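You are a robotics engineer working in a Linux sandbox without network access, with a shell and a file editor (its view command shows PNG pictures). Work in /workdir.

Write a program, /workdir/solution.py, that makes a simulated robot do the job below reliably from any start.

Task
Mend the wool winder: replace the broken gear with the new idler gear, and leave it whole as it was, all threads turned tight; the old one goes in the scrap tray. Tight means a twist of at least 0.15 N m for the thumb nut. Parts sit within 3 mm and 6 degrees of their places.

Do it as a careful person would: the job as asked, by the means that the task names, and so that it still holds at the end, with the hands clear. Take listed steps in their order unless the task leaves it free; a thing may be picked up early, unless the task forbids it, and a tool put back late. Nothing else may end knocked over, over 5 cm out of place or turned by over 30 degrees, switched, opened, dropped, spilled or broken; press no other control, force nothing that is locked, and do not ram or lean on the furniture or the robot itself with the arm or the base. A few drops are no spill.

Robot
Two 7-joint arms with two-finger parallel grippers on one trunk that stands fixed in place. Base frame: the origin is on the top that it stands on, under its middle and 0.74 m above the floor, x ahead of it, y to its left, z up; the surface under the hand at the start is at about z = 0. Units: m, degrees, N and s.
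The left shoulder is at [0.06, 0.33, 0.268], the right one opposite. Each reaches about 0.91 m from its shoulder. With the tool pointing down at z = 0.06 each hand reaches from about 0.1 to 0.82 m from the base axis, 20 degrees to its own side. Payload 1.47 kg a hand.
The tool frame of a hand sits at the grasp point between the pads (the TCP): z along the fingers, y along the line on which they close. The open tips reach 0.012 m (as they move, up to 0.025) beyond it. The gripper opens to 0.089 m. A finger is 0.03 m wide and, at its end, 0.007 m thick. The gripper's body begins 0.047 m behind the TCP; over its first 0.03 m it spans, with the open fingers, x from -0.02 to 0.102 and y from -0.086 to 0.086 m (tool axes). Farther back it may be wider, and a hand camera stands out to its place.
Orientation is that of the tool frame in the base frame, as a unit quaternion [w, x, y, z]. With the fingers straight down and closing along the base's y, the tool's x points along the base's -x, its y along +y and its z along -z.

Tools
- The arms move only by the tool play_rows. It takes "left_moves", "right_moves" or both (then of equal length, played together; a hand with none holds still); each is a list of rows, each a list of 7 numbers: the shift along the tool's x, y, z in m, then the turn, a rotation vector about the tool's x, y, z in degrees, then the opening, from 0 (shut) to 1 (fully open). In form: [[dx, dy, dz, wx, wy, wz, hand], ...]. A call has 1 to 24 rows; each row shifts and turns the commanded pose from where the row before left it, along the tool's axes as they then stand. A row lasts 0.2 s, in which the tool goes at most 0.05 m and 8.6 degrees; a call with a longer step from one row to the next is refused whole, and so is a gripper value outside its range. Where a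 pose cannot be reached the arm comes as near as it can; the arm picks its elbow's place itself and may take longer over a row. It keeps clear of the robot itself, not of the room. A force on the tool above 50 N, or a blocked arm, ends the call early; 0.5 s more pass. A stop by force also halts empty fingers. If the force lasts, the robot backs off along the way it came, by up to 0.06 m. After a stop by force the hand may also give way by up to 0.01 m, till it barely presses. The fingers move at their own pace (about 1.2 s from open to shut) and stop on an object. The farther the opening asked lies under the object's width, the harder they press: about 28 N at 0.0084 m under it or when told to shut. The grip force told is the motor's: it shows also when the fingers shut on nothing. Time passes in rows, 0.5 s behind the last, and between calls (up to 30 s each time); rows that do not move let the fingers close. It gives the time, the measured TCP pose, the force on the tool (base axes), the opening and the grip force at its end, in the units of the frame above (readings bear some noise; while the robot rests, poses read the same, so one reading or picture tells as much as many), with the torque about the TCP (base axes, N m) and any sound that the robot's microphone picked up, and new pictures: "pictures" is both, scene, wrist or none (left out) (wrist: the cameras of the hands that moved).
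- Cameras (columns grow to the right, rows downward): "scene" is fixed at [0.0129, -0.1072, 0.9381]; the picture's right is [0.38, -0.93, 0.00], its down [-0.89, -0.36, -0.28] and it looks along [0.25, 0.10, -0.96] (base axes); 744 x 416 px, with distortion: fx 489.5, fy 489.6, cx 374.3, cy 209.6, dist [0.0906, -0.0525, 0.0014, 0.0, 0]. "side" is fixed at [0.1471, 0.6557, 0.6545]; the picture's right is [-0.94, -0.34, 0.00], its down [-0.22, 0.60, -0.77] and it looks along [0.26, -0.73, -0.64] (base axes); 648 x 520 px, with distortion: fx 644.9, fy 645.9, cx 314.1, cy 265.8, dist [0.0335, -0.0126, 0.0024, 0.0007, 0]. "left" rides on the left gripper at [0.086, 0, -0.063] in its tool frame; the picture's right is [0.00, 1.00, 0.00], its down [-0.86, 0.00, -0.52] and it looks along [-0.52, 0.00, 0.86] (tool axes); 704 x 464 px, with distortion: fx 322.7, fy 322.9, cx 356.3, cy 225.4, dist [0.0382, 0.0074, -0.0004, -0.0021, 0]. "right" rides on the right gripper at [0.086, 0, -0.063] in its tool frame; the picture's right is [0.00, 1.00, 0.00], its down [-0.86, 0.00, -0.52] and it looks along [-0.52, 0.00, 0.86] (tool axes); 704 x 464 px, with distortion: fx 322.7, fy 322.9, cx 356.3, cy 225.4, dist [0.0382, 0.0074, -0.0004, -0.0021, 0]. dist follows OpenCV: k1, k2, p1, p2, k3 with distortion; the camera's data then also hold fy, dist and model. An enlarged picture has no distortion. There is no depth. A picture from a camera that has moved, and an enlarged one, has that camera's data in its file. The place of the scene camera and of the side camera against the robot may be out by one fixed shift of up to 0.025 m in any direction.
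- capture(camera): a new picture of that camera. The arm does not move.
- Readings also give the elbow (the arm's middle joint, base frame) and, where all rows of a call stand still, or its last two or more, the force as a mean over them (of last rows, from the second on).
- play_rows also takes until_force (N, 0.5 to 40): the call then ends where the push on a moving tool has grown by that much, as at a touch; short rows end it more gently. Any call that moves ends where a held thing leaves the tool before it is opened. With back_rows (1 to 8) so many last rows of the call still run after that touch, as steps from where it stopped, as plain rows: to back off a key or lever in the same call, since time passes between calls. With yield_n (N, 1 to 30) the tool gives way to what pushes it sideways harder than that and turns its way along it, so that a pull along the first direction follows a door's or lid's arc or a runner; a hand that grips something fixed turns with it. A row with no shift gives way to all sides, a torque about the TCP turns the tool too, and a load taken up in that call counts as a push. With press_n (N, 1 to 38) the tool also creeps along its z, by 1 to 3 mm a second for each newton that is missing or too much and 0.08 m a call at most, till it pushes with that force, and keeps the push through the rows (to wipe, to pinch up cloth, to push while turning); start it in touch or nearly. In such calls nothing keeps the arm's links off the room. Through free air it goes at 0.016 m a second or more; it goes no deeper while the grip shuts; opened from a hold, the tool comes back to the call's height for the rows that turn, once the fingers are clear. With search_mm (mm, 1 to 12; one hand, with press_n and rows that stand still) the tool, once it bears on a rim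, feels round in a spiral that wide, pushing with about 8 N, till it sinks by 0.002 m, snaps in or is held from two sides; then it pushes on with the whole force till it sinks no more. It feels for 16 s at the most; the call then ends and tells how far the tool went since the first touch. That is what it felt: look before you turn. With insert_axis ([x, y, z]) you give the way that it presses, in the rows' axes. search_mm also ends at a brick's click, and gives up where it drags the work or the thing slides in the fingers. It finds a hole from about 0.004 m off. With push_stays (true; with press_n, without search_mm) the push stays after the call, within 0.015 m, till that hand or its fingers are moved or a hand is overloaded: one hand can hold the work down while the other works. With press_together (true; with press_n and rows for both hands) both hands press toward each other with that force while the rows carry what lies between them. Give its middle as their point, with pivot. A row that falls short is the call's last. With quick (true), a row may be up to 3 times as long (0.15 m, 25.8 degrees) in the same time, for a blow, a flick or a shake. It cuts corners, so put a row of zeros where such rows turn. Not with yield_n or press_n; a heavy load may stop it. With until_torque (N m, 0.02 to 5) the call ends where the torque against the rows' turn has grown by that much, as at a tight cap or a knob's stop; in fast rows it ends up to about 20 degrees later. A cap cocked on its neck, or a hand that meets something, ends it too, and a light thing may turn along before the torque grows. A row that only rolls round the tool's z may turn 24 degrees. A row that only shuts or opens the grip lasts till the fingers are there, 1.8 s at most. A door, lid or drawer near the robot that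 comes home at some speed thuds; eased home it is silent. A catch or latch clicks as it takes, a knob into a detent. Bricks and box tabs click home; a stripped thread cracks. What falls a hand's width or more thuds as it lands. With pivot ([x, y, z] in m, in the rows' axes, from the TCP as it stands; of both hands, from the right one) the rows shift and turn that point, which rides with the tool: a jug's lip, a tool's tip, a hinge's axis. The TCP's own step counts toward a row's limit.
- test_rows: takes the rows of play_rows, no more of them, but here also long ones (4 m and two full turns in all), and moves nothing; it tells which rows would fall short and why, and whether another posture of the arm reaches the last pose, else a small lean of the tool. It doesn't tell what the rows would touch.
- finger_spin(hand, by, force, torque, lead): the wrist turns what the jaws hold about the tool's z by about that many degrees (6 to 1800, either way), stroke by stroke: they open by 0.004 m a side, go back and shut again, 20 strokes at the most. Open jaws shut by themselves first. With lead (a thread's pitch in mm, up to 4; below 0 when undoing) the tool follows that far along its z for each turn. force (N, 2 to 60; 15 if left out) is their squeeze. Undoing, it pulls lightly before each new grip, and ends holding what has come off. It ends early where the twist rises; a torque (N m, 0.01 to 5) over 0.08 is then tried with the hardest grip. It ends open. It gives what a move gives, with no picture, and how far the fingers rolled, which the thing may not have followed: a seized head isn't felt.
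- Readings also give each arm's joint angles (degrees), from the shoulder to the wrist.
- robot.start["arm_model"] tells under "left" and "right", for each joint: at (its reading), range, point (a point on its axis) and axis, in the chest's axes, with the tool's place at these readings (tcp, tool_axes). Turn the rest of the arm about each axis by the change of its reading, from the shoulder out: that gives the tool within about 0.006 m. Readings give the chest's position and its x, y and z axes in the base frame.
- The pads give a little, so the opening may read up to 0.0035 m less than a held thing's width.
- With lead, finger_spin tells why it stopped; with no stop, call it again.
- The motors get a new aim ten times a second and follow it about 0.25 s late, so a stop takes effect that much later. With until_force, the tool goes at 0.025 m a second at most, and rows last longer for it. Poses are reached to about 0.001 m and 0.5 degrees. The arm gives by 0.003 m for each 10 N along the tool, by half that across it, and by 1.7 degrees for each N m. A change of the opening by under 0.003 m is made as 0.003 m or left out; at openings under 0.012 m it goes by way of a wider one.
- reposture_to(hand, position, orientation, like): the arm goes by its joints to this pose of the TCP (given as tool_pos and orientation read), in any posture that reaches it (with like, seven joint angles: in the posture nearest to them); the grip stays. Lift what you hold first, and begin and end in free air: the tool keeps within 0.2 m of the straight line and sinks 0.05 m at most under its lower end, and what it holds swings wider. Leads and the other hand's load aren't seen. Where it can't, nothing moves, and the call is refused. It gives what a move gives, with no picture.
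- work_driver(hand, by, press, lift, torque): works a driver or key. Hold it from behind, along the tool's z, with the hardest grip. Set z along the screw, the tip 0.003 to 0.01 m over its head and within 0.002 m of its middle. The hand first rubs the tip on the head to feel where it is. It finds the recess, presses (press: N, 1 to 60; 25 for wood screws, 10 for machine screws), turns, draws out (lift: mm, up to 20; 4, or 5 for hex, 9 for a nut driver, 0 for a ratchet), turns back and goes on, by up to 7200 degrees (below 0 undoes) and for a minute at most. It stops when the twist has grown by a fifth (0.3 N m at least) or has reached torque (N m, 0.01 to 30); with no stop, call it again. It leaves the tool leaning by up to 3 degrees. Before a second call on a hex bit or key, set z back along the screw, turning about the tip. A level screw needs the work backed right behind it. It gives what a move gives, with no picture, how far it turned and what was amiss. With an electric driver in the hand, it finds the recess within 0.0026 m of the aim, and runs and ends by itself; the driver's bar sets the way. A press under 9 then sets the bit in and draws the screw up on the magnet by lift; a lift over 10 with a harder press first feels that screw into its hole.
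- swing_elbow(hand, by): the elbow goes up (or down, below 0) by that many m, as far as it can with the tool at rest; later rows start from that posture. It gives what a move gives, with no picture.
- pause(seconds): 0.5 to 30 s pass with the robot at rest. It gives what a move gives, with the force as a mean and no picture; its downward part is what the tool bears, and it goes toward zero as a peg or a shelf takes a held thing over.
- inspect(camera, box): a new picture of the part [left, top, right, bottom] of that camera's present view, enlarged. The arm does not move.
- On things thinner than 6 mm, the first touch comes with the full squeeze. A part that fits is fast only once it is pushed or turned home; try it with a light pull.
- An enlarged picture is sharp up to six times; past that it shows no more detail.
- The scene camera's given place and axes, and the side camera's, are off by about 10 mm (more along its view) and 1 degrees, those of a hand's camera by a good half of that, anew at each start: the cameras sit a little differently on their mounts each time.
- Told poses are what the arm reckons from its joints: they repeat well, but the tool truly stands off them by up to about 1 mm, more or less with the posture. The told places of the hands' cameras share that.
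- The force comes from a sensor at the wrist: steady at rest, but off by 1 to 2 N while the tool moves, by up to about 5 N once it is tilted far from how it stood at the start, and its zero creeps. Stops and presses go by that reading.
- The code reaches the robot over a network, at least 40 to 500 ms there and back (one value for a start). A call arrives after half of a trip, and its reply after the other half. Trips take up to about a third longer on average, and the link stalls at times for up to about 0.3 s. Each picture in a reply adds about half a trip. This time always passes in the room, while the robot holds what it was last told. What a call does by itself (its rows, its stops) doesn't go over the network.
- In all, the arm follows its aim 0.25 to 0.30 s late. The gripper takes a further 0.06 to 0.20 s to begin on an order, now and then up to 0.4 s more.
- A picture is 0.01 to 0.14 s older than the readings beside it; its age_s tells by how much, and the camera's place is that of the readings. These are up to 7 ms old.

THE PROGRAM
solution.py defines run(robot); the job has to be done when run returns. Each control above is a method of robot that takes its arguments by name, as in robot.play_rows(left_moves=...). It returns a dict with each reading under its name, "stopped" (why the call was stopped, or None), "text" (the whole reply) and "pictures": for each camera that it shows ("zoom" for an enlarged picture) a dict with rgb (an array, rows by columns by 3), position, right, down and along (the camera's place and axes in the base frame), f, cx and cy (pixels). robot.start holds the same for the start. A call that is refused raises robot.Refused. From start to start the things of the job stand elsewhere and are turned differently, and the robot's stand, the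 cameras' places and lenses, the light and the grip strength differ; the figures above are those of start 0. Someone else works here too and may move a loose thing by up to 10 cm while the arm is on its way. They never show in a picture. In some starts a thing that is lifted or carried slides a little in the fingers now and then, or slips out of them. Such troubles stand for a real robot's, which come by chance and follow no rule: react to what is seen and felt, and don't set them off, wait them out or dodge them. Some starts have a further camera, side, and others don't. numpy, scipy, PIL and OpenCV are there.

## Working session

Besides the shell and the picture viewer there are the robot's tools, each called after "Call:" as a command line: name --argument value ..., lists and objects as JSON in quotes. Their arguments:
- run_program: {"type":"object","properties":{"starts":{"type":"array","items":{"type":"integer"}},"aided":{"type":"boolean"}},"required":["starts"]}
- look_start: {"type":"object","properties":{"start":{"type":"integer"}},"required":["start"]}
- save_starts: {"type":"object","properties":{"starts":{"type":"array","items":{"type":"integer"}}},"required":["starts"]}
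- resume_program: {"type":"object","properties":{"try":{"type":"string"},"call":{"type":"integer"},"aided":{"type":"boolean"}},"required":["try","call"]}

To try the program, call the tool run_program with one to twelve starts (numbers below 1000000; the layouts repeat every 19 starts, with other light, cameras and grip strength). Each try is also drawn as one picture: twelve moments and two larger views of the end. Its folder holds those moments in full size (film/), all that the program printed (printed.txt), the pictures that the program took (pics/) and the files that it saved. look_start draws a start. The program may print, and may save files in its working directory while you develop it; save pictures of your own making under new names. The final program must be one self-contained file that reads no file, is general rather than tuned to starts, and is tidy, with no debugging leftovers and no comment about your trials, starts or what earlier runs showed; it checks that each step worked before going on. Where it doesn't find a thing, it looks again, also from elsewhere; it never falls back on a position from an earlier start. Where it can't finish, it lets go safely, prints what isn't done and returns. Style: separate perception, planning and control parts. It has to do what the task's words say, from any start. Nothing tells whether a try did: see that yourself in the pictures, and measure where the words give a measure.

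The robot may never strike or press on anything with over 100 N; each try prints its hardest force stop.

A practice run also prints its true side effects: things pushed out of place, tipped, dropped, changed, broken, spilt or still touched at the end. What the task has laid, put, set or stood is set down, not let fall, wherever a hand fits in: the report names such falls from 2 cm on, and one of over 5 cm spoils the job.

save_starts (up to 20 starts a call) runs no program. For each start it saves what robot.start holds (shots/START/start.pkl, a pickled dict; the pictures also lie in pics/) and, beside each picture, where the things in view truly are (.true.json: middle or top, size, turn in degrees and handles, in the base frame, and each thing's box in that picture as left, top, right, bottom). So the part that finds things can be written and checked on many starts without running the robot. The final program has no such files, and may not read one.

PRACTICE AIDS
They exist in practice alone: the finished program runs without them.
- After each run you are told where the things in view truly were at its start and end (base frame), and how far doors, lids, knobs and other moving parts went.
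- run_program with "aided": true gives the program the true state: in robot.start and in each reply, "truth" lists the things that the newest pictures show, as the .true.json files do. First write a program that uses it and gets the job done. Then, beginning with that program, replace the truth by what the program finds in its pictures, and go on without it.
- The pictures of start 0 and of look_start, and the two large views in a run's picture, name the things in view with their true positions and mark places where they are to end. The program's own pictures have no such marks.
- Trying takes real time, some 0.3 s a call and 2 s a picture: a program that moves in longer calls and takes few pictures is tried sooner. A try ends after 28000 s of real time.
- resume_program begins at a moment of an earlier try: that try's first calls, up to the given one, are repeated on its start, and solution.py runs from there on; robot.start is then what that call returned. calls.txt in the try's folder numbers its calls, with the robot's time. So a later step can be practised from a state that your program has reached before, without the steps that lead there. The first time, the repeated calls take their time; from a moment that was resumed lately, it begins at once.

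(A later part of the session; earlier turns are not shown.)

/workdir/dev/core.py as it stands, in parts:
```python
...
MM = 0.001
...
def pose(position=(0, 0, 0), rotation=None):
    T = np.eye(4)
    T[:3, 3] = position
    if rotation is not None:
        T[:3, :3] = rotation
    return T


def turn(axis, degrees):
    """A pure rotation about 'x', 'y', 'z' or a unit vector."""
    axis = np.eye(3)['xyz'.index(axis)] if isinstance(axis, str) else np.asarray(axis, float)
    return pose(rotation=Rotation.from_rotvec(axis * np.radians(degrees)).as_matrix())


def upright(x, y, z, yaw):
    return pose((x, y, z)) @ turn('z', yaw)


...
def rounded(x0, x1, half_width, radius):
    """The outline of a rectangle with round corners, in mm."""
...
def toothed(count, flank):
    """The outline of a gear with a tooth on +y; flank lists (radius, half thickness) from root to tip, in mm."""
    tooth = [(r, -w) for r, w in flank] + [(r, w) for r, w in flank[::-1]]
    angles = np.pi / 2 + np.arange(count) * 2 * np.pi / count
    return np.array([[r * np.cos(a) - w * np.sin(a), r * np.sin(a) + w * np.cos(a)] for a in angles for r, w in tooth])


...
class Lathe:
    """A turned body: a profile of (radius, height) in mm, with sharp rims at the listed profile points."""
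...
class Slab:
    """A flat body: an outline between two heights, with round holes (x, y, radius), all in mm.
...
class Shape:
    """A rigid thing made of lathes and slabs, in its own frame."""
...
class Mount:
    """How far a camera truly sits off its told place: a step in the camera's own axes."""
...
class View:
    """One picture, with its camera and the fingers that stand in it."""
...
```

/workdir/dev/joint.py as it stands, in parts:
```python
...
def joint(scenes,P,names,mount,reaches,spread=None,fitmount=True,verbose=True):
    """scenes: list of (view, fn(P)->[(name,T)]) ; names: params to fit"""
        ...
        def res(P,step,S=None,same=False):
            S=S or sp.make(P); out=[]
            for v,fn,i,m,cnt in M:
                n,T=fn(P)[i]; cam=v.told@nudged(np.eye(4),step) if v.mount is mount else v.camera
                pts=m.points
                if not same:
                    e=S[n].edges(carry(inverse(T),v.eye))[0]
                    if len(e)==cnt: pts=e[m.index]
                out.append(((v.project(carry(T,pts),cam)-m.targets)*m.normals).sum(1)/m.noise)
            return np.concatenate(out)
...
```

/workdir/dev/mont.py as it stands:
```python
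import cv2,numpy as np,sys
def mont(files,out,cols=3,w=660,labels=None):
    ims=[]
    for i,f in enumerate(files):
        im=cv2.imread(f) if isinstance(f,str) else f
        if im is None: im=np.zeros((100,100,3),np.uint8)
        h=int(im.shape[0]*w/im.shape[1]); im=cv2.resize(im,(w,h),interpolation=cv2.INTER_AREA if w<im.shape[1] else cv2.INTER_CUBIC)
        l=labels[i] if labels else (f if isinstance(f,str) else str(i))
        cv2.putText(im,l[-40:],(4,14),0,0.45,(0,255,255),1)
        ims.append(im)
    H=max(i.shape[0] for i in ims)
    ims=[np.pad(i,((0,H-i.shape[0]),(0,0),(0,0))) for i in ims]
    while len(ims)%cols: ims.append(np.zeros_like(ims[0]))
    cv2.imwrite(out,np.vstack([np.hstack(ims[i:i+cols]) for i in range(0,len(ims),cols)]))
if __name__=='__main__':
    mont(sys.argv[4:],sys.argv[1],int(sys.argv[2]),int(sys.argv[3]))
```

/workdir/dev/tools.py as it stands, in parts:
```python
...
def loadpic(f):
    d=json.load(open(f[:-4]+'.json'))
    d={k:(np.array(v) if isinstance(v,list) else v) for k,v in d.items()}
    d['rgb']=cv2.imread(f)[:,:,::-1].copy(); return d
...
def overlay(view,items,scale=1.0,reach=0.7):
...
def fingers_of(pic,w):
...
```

View /workdir/dev/m.png

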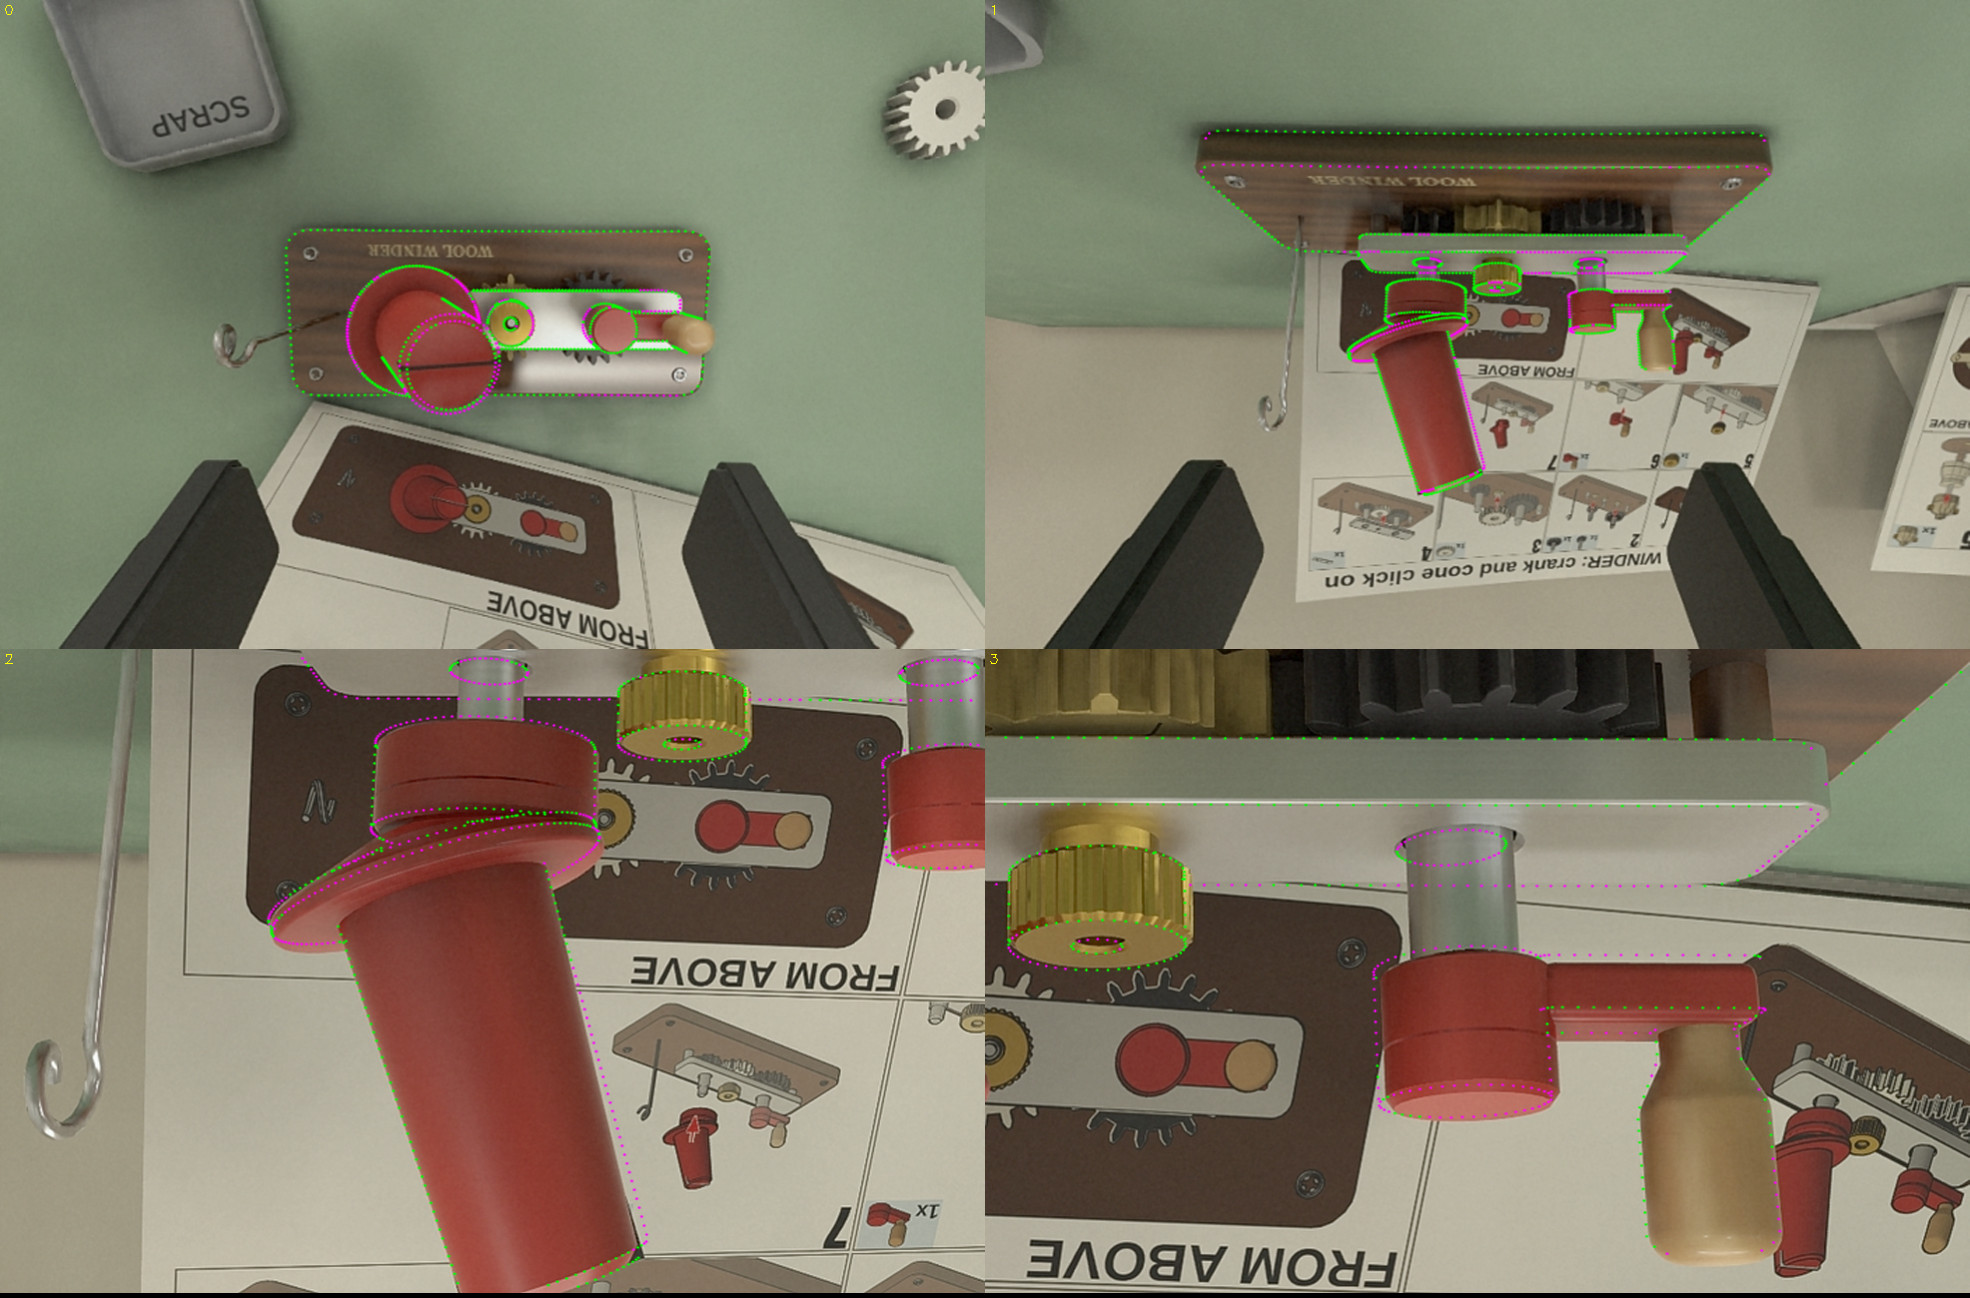

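```bash
cd /workdir; cat > dev/shapes_param.py <<'EOF'
from core import *
P0=dict(W_x=0,W_y=0,W_z=0,b_x0=-130.5,b_x1=118.8,b_hw=49.7,b_r=11,b_z=16,
 p_x0=-69,p_x1=93,p_hw=16,p_r=5,p_z=41,p_z0=32,p_h1=7.8,p_h2=3.8,p_h3=7.8,
 n_r=11.8,n_z=14,n_z0=4,n_h=3.2,n_c=7,n_rt=11.3,n_zc=13.3,
 c_r=11,c_z=18,c_zc=17,c_rt=10,c_ax=38,c_aw=7,c_az0=1,c_az=8,c_kx=30.5,c_kr=8,c_nr=5,c_nz=12,c_kz0=19,c_kz1=36,c_kz=38,
 k_r=20,k_z=16,k_t=18.8,k_ox=-9.7,k_oz=19.1,k_fr=30,k_f0=5,k_f1=8,k_r0=19,k_r1=16,k_l=76,k_rt=14,k_lt=78,
 g_r0=19.4,g_w0=1.9,g_r1=22.3,g_w1=1.8,g_r2=24.8,g_w2=0.75,g_h=5.8,
 s_r=7,s_r2=4.5,s_z=58,s_zt=68,s_rt=3.5,t_r=6.5,t_r2=4.5,t_z=56,t_zt=66,t_rt=3.5,d_x=48.5,t_x=-36)
def make(p):
    globals().update(p)
    S={}
    S['base']=Shape(Slab('wood',rounded(b_x0,b_x1,b_hw,b_r),0,b_z,spacing=4))
    S['plate']=Shape(Slab('steel',rounded(p_x0,p_x1,p_hw,p_r),p_z0-32,p_z-32,holes=[(d_x,0,p_h1),(0,0,p_h2),(t_x,0,p_h3)]))
    S['nut']=Shape(Lathe('brass',[(n_c,0),(n_c,n_z0),(n_r,n_z0),(n_r,n_zc),(n_rt,n_z),(n_h,n_z)],rims=(0,2,4,5)))
    S['crank']=Shape(Lathe('red',[(c_r,0),(c_r,c_zc),(c_rt,c_z)],rims=(0,1)),Slab('red',rounded(9,c_ax,c_aw,1.5),c_az0,c_az),
        Lathe('beech',[(c_nr,c_az),(c_nr,c_nz),(c_kr,c_kz0),(c_kr,c_kz1),(5,c_kz)],rims=(),frame=pose((c_kx*MM,0,0))))
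    F=pose((k_ox*MM,0,k_oz*MM))@turn('y',k_t)
    S['cone']=Shape(Lathe('red',[(k_r,0),(k_r,k_z)],rims=(0,)),Lathe('red',[(14,0),(k_fr,k_f0),(k_fr,k_f1),(k_r0,k_f1+1),(k_r1,k_l),(k_rt,k_lt)],rims=(1,2,4),frame=F))
    S['gear']=Shape(Slab('white',toothed(18,[(g_r0,g_w0),(g_r1,g_w1),(g_r2,g_w2)]),0,12,holes=[(0,0,g_h)],core=20))
    S['shafts']=Shape(Lathe('steel',[(s_r,41),(s_r,s_z),(s_r2,s_z),(s_r2,s_zt-1),(s_rt,s_zt)],rims=(1,3,4),frame=pose((d_x*MM,0,0))),
                      Lathe('steel',[(t_r,41),(t_r,t_z),(t_r2,t_z),(t_r2,t_zt-1),(t_rt,t_zt)],rims=(1,3,4),frame=pose((t_x*MM,0,0))))
    return S
def seat(P,n):
    return {'base':pose(),'plate':pose((0,0,.032)),'nut':pose((0,0,.041)),'crank':pose((P['d_x']*MM,0,.058)),'cone':pose((P['t_x']*MM,0,.056)),'gear':pose((0,0,.018)),'shafts':pose()}[n]
EOF
python3 - <<'EOF'
import re
s=open('/workdir/dev/joint.py').read()
s=s.replace("""            for v,fn,i,m,cnt in M:
                n,T=fn(P)[i];""","""            for v,fn,i,m,cnt in M:
                n,T=fn(P)[i];""")
open('/workdir/dev/joint.py','w').write(s)
EOF
cat > dev/t3.py <<'EOF'
from joint import *
def WW(P): return upright(0.365+P['W_x']*MM,-0.003+P['W_y']*MM,P['W_z']*MM,90)
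mount=Mount(); mount.step=np.array([0.0033,-0.0054,0.0126,-0.8,0.23,-0.2])
fs=['runs/013_start0/pics/%s.png'%n for n in '005_right 007_right 010_right 012_right 014_right 017_right 019_right 021_right 027_right 023_zoom 024_zoom 025_zoom'.split()]
views=[View(p,mount,fingers_of(p,0.0888)) for p in map(loadpic,fs)]
P=dict(sp.P0)
fn=lambda P:[(n,WW(P)@sp.seat(P,n)) for n in('base','plate','nut','crank','cone','shafts')]
names=[k for k in P if k[:2] in('W_','b_','p_','n_','c_','k_')]+['d_x','t_x','s_r','t_r']
t=time.time()
P=joint([(v,fn) for v in views],P,names,mount,(2,1.5,1,1,0.7,0.7),spread={k:1.0 for k in names}|dict(p_z=0.1,p_z0=0.1,p_hw=0.1,k_ox=2,k_oz=2))
print(time.time()-t)
print({k:round(float(v),2) for k,v in P.items() if v!=sp.P0[k]})
pickle.dump((P,mount.step),open('dev/P1.pkl','wb'))
S=sp.make(P); its=[(S[n],T) for n,T in fn(P)]
mont([overlay(views[i],its,1.4) for i in (2,5,9,10)],'dev/m.png',2,985)
EOF
python3 dev/t3.py
```

```text
2 score 0.663 [ 3.5527 -6.1474 13.1335 -0.6977  0.0159 -0.2944]
1.5 score 0.837 [ 3.469  -6.1581 13.6937 -0.686   0.023  -0.3005]
1 score 0.853 [ 3.446  -6.2061 13.794  -0.6947  0.0266 -0.2971]
1 score 0.852 [ 3.4412 -6.213  13.7382 -0.6935  0.0259 -0.2943]
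0.7 score 0.854 [ 3.4075 -6.2383 13.6218 -0.6969  0.0331 -0.294 ]
0.7 score 0.854 [ 3.4141 -6.2227 13.6287 -0.6938  0.0313 -0.294 ]
11.704722881317139
{'W_x': -1.12, 'W_y': -0.23, 'W_z': -0.99, 'b_x0': -131.34, 'b_x1': 118.44, 'b_hw': 49.7, 'b_r': 11.53, 'b_z': 15.39, 'p_x0': -68.99, 'p_x1': 93.11, 'p_hw': 16.06, 'p_r': 6.03, 'p_z': 40.57, 'p_z0': 32.11, 'p_h1': 8.3, 'p_h3': 7.27, 'n_r': 12.09, 'n_z': 13.79, 'n_z0': 4.62, 'n_h': 3.78, 'n_c': 7.66, 'n_rt': 11.38, 'n_zc': 13.3, 'c_r': 10.81, 'c_zc': 17.04, 'c_ax': 38.93, 'c_aw': 6.59, 'c_az0': 0.93, 'c_az': 8.04, 'c_kx': 30.0, 'c_kr': 7.93, 'c_nr': 5.03, 'c_nz': 12.08, 'c_kz0': 18.83, 'c_kz1': 36.28, 'c_kz': 38.55, 'k_r': 19.46, 'k_z': 16.0, 'k_t': 17.94, 'k_ox': -9.6, 'k_oz': 19.68, 'k_fr': 29.95, 'k_f0': 5.65, 'k_f1': 8.39, 'k_r0': 18.87, 'k_r1': 14.9, 'k_l': 74.75, 'k_rt': 14.11, 'k_lt': 78.03, 's_r': 7.06, 't_r': 6.04, 'd_x': 48.16, 't_x': -35.78}
```

View /workdir/dev/m.png

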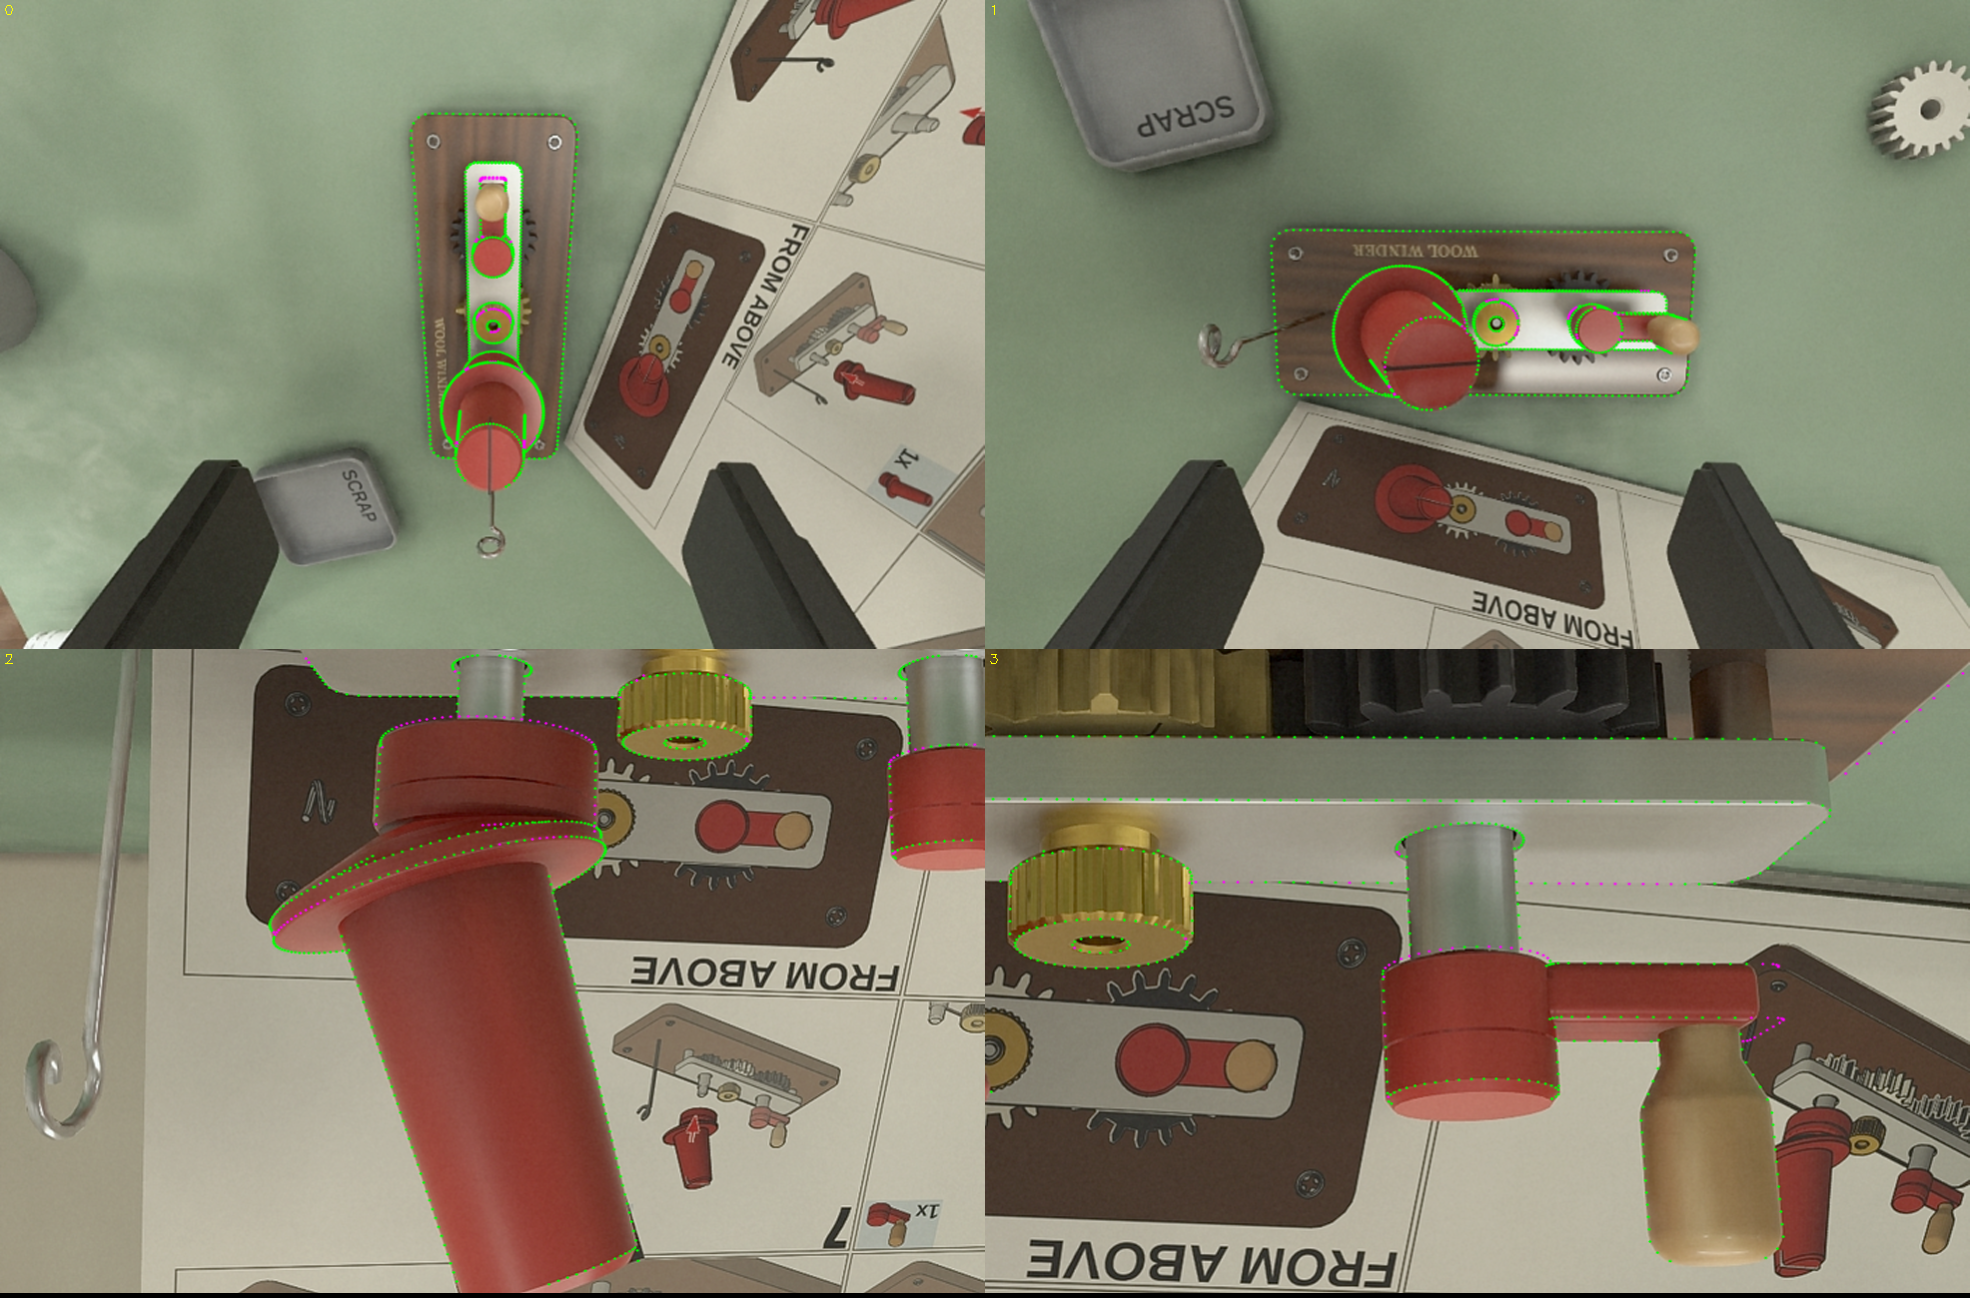

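```bash
cd /workdir; python3 dev/mont.py dev/m.png 3 660 runs/005_start0/pics/{017,021,033,047,060}_right.png runs/006_start0/pics/075_right.png runs/008_start0/pics/{141_right,150_zoom,154_right,160_right,168_zoom,170_zoom}.png; python3 dev/mont.py dev/m1.png 3 660 runs/008_start0/pics/{173,175}_zoom.png runs/009_start0/pics/{185_right,197_zoom,201_right,205_right,209_right,213_right}.png runs/010_start0/pics/215_right.png
```

```text
(no output)
```

View /workdir/dev/m.png

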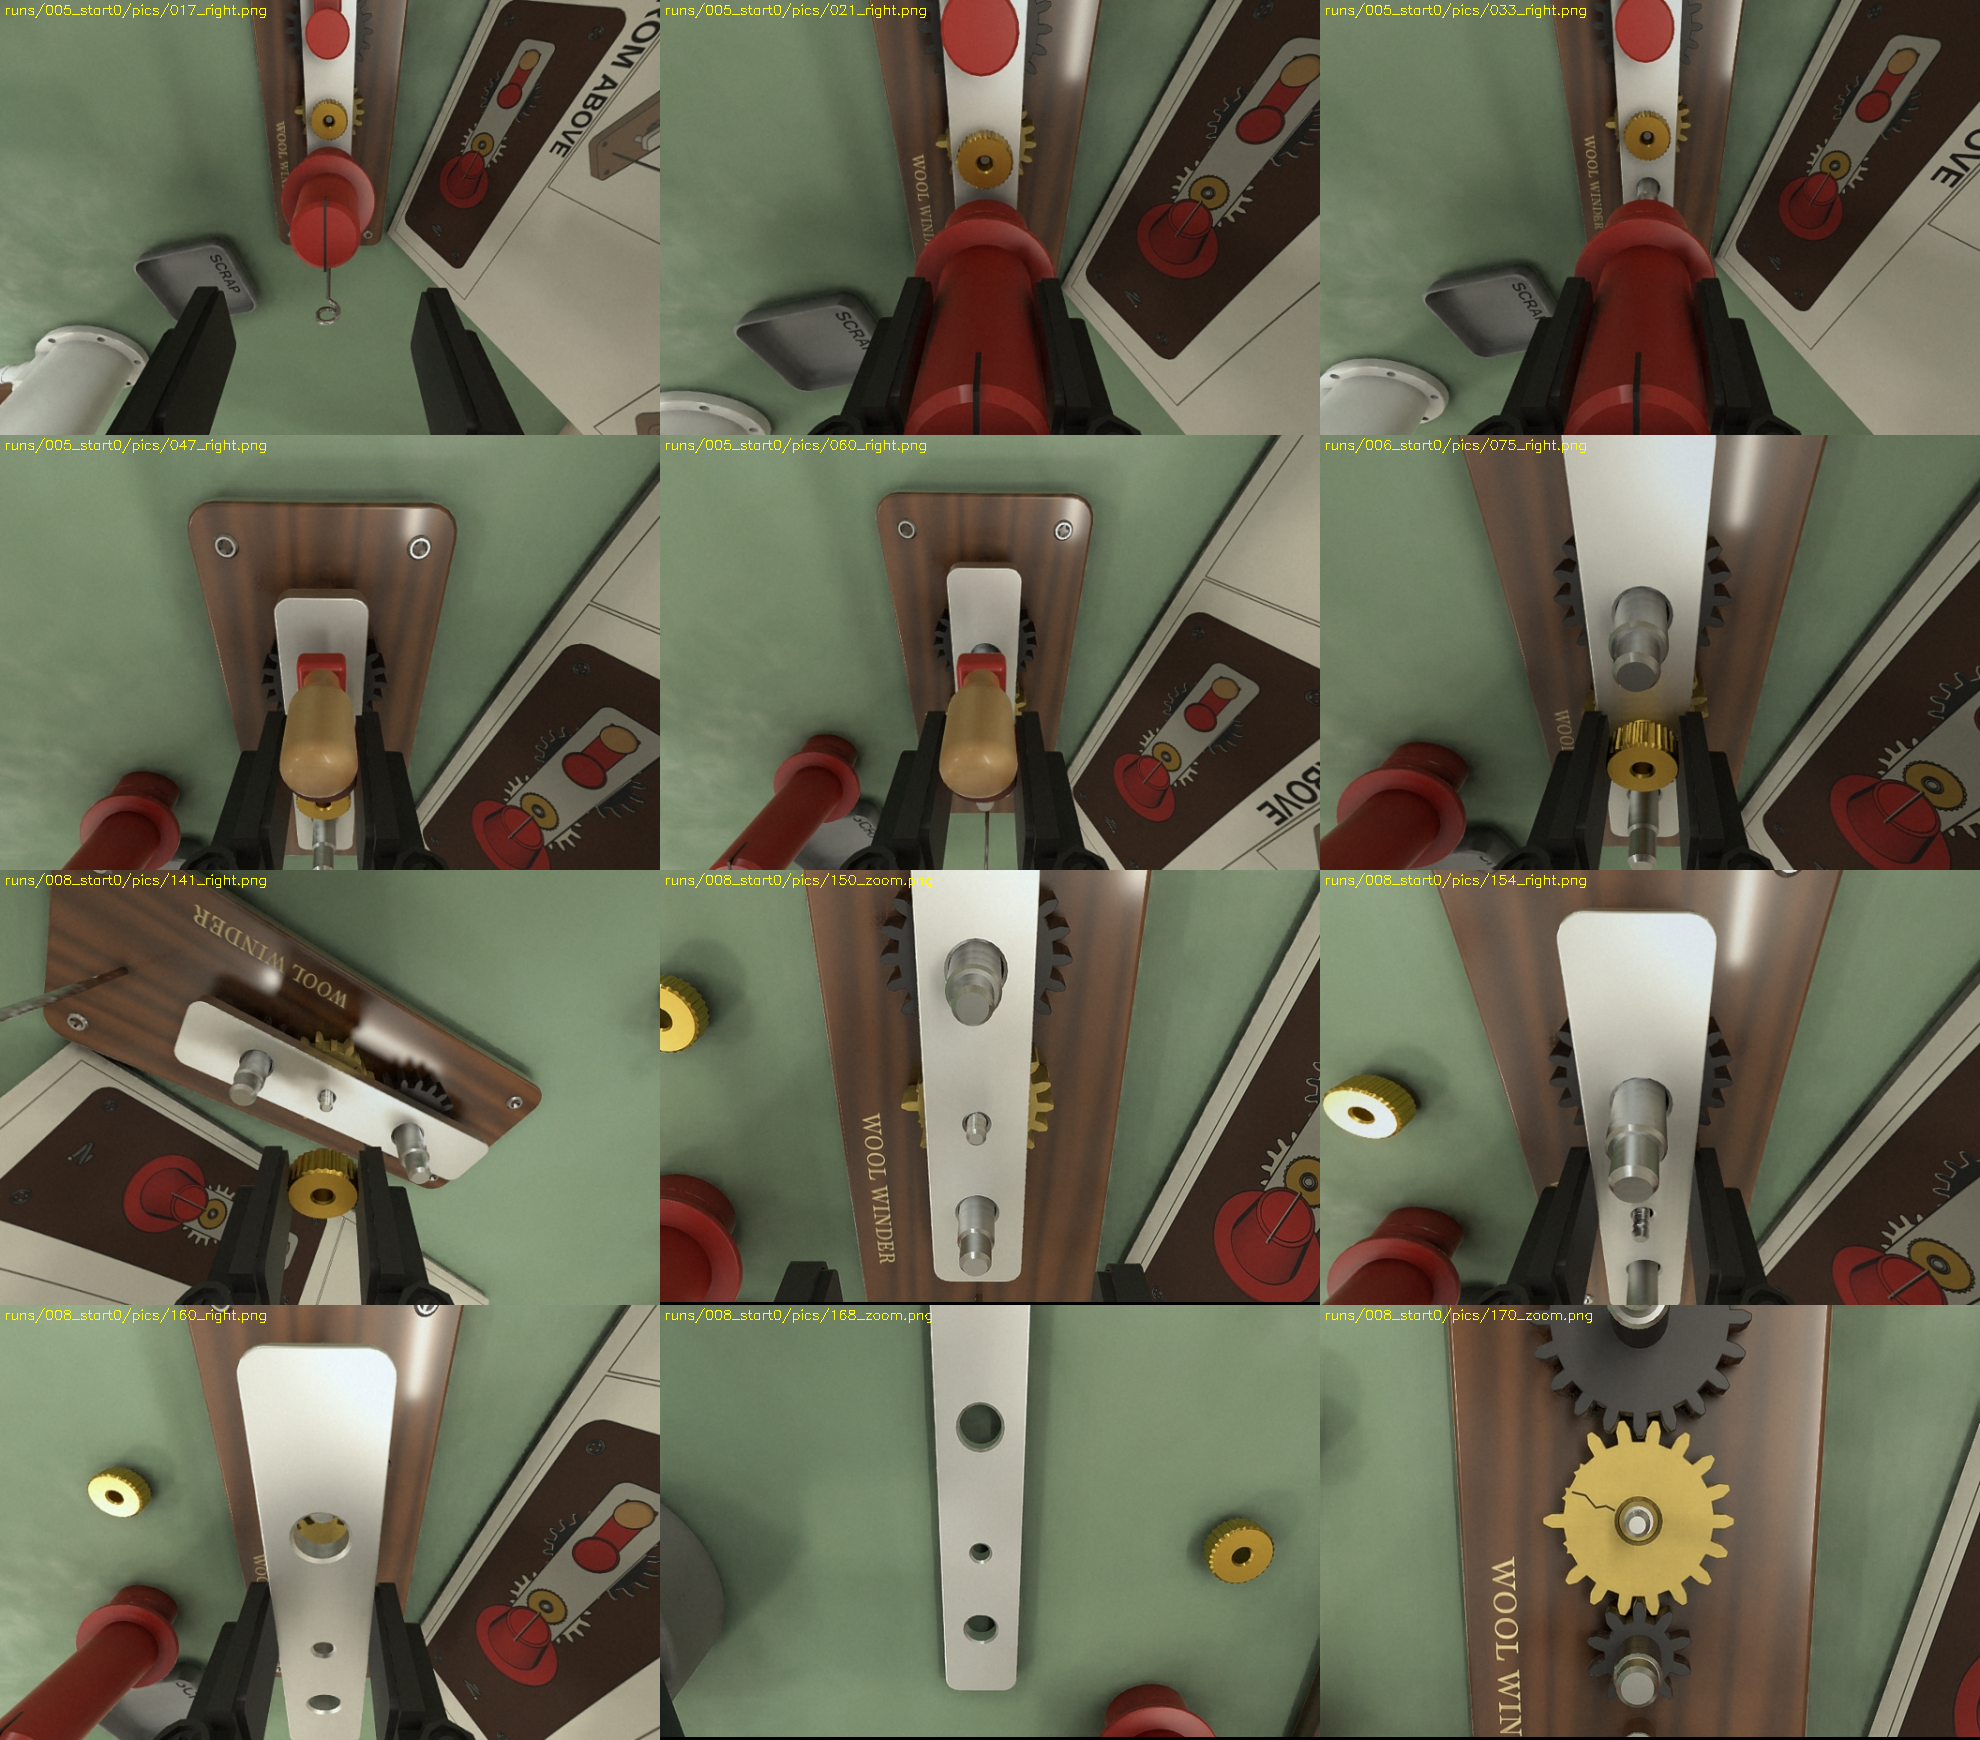

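View /workdir/dev/m1.png

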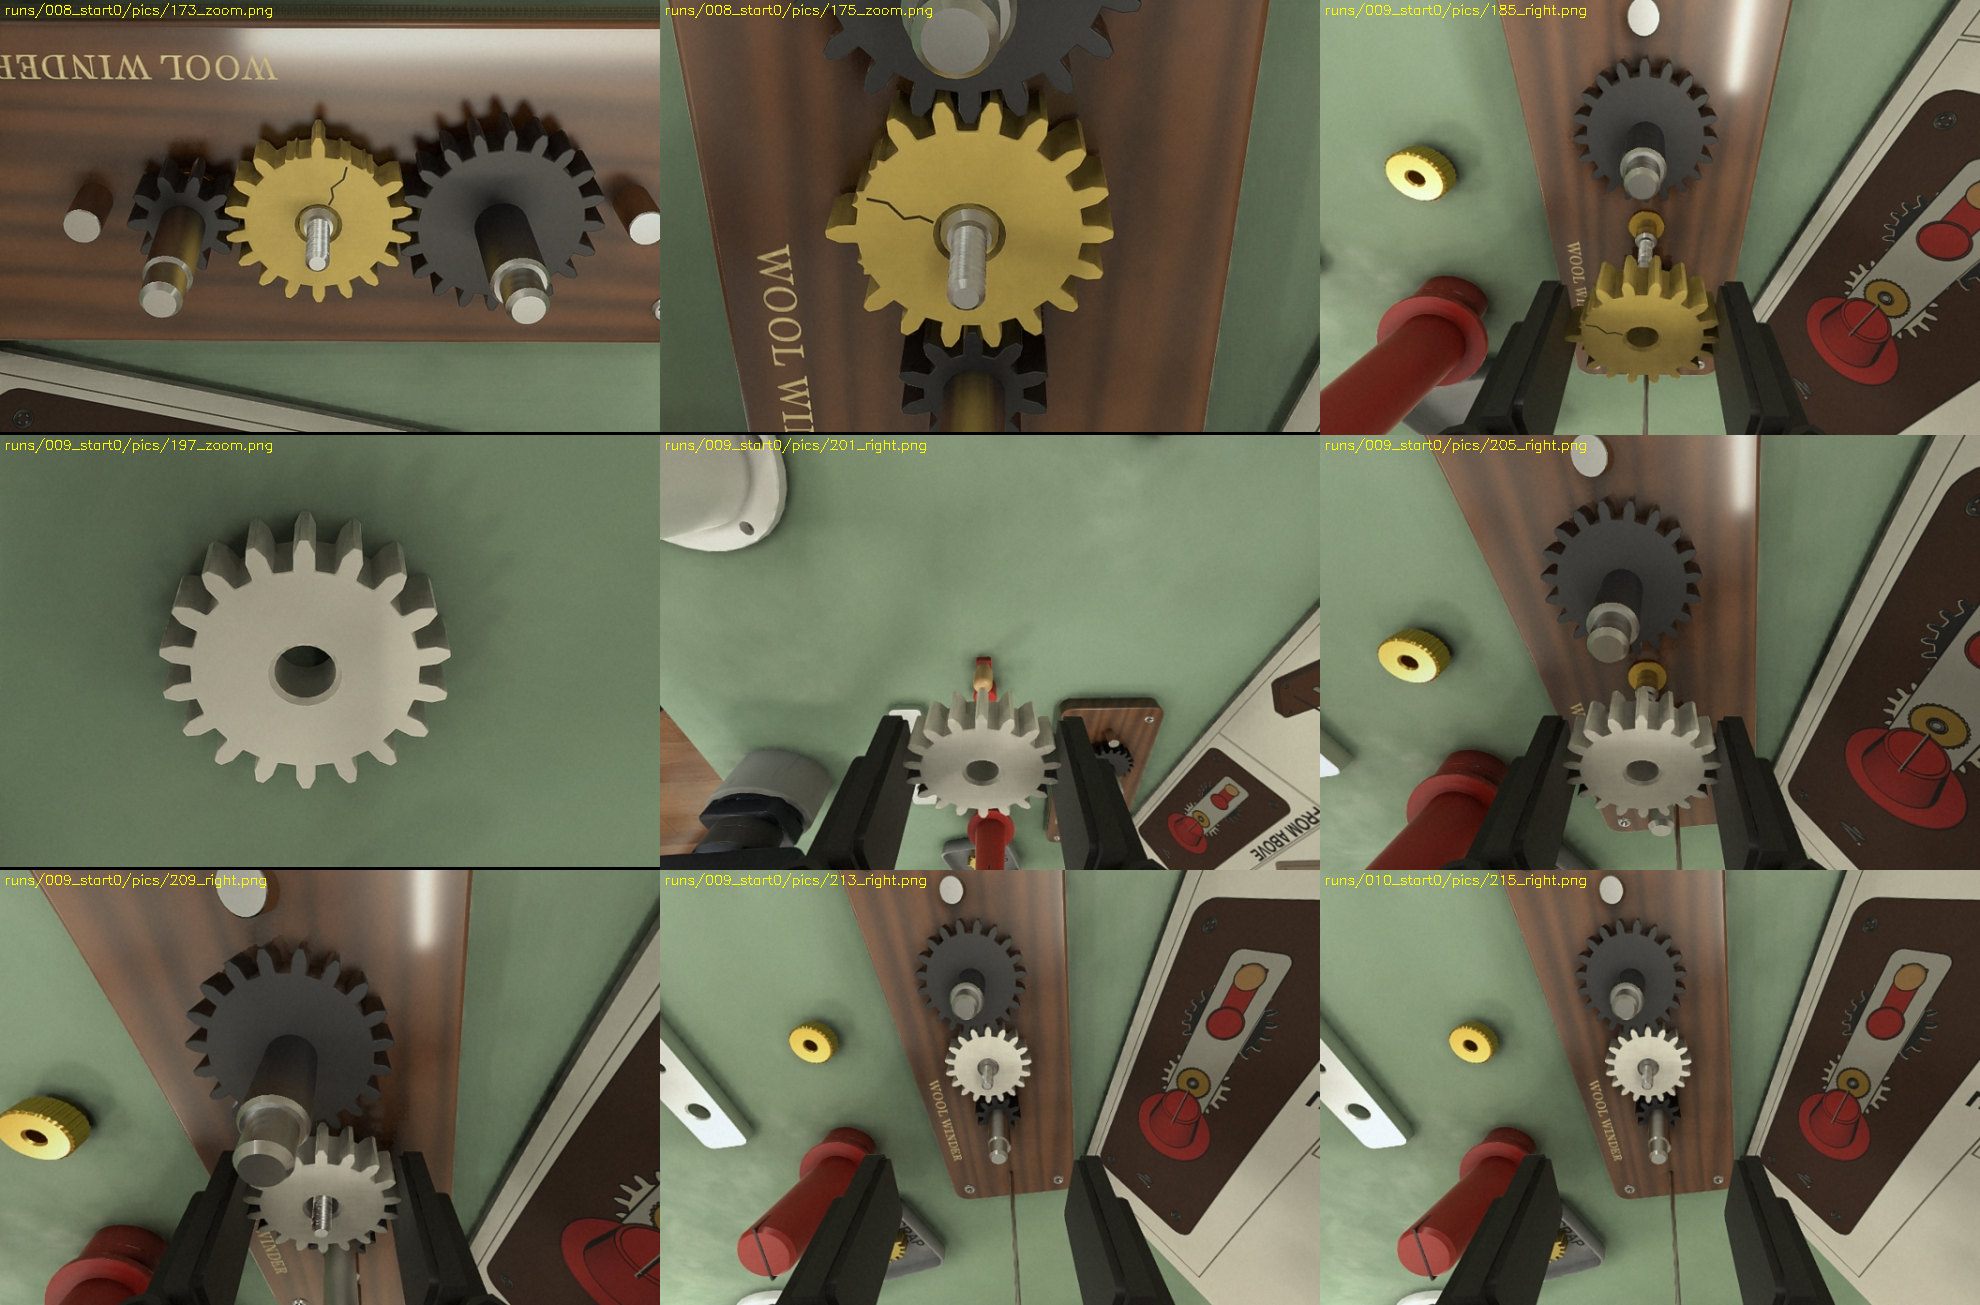

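```bash
cd /workdir; python3 - <<'EOF'
s=open('/workdir/dev/shapes_param.py').read()
s=s.replace("c_ax=38,","c_ax=36,c_z0=0.8,c_r0=10,k_z0=0.8,k_rb=18.7,")
s=s.replace("d_x=48.5,t_x=-36)","""d_x=48.5,t_x=-36,
 D_r0=22,D_w0=2,D_r1=25,D_w1=1.8,D_r2=27.2,D_w2=0.75,T_r0=9.5,T_w0=1.6,T_r1=12.5,T_w1=1.8,T_r2=14.8,T_w2=0.6,
 u_r=3,u_z=49,u_rt=2.2,u_sr=4.6,u_sz=31.5,l_x0=-61,l_x1=85,l_r=5,l_z=32,g_z=12,yaw_b=0,yaw_d=0,yaw_t=0,G_x=0,G_y=0,G_a=0,Q_x=0,Q_y=0,Q_a=0)""")
s=s.replace("[(c_r,0),(c_r,c_zc),(c_rt,c_z)],rims=(0,1)","[(c_r,c_z0),(c_r,c_zc),(c_rt,c_z)],rims=(0,1)")
s=s.replace("[(k_r,0),(k_r,k_z)]","[(k_r,k_z0),(k_r,k_z)]")
s=s.replace("(g_r2,g_w2)]),0,12,","(g_r2,g_w2)]),0,g_z,")
i=s.index("    S['shafts']"); j=s.index("    return S")
s=s[:i]+"""    S['shafts']=Shape(Lathe('steel',[(s_r,30),(s_r,s_z),(s_r2,s_z),(s_r2,s_zt-1),(s_rt,s_zt)],rims=(1,3,4),frame=pose((d_x*MM,0,0))),
                      Lathe('steel',[(t_r,30),(t_r,t_z),(t_r2,t_z),(t_r2,t_zt-1),(t_rt,t_zt)],rims=(1,3,4),frame=pose((t_x*MM,0,0))),
                      Lathe('steel',[(u_sr,18),(u_sr,u_sz),(u_r,u_sz),(u_r,u_z-1),(u_rt,u_z)],rims=(1,4)),
                      *[Lathe('steel',[(l_r,16),(l_r,l_z)],rims=(1,),frame=pose((x*MM,0,0))) for x in (l_x0,l_x1)])
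    S['drive']=Shape(Slab('black',toothed(20,[(D_r0,D_w0),(D_r1,D_w1),(D_r2,D_w2)]),0,12,core=22.5))
    S['spindle']=Shape(Slab('black',toothed(10,[(T_r0,T_w0),(T_r1,T_w1),(T_r2,T_w2)]),0,12,core=10))
"""+s[j:]
s=s.replace("'gear':pose((0,0,.018)),","'gear':upright(0,0,.018,P['yaw_b']),'drive':upright(P['d_x']*MM,0,.018,P['yaw_d']),'spindle':upright(P['t_x']*MM,0,.018,90+P['yaw_t']),")
open('/workdir/dev/shapes_param.py','w').write(s)
EOF
cat > dev/t4.py <<'EOF'
from joint import *
def WW(P): return upright(0.365+P['W_x']*MM,-0.003+P['W_y']*MM,P['W_z']*MM,90)
P1,step=pickle.load(open('dev/P1.pkl','rb')); P=dict(sp.P0); P.update(P1); P.update(c_ax=36,s_r2=5.5,s_rt=4.3,t_r2=5,t_rt=3.8,yaw_b=0)
mount=Mount(); mount.step=step
def V(f,w=0.0888):
    p=loadpic('runs/'+f+'.png'); return View(p,mount,fingers_of(p,w))
v8=[V('008_start0/pics/%s'%n,0.06) for n in ('170_zoom','173_zoom','175_zoom')]
vg=V('009_start0/pics/197_zoom',0.06); vp=V('008_start0/pics/168_zoom',0.05); v150=V('008_start0/pics/150_zoom',0.05)
fn=lambda P:[(n,WW(P)@sp.seat(P,n)) for n in('base','gear','drive','spindle','shafts')]
fp=lambda P:[(n,WW(P)@sp.seat(P,n)) for n in('base','plate','shafts')]
fg=lambda P:[('gear',upright(0.249+P['G_x']*MM,0.238+P['G_y']*MM,P['W_z']*MM,18+P['G_a']))]
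sc=[(v,fn) for v in v8]+[(vg,fg),(v150,fp)]
t=time.time()
P=joint(sc,P,'W_x W_y yaw_b yaw_d yaw_t G_x G_y G_a l_x0 l_x1'.split(),mount,(3,2,1.5),fitmount=False,spread=dict(yaw_d=10,yaw_t=10,yaw_b=10))
names=[k for k in P if k[:2] in('g_','D_','T_','u_','l_','s_','t_','G_','ya')]+['W_x','W_y','d_x']
P=joint(sc,P,names,mount,(1.5,1,1,0.7,0.5),spread={k:1.0 for k in names}|dict(g_z=0.1,yaw_d=5,yaw_t=5),fitmount=False)
print(time.time()-t)
print({k:round(float(P[k]),2) for k in names})
pickle.dump((P,mount.step),open('dev/P2.pkl','wb'))
S=sp.make(P)
mont([overlay(v,[(S[n],T) for n,T in f(P)],1.4,0.5) for v,f in sc[:4]],'dev/m.png',2,985)
EOF
python3 dev/t4.py
```

```text
3 score 0.571 [ 3.4141 -6.2227 13.6287 -0.6938  0.0313 -0.294 ]
2 score 0.691 [ 3.4141 -6.2227 13.6287 -0.6938  0.0313 -0.294 ]
1.5 score 0.716 [ 3.4141 -6.2227 13.6287 -0.6938  0.0313 -0.294 ]
1.5 score 0.715 [ 3.4141 -6.2227 13.6287 -0.6938  0.0313 -0.294 ]
1 score 0.793 [ 3.4141 -6.2227 13.6287 -0.6938  0.0313 -0.294 ]
1 score 0.798 [ 3.4141 -6.2227 13.6287 -0.6938  0.0313 -0.294 ]
0.7 score 0.810 [ 3.4141 -6.2227 13.6287 -0.6938  0.0313 -0.294 ]
0.5 score 0.815 [ 3.4141 -6.2227 13.6287 -0.6938  0.0313 -0.294 ]
5.269171476364136
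{'g_r0': 19.51, 'g_w0': 1.74, 'g_r1': 22.33, 'g_w1': 1.72, 'g_r2': 24.87, 'g_w2': 0.85, 'g_h': 6.26, 's_r': 6.95, 's_r2': 5.0, 's_z': 57.93, 's_zt': 68.4, 's_rt': 4.64, 't_r': 5.66, 't_r2': 5.2, 't_z': 55.38, 't_zt': 66.34, 't_rt': 4.08, 't_x': -35.33, 'D_r0': 22.21, 'D_w0': 2.0, 'D_r1': 25.07, 'D_w1': 1.86, 'D_r2': 27.43, 'D_w2': 0.93, 'T_r0': 9.22, 'T_w0': 1.67, 'T_r1': 12.7, 'T_w1': 1.8, 'T_r2': 14.52, 'T_w2': 1.04, 'u_r': 3.03, 'u_z': 49.59, 'u_rt': 1.99, 'u_sr': 4.89, 'u_sz': 31.5, 'l_x0': -61.28, 'l_x1': 86.82, 'l_r': 4.96, 'l_z': 31.7, 'g_z': 12.17, 'yaw_b': -0.05, 'yaw_d': 0.61, 'yaw_t': -1.79, 'G_x': -0.87, 'G_y': -0.37, 'G_a': 0.28, 'W_x': -1.08, 'W_y': -0.63, 'd_x': 48.53}
```

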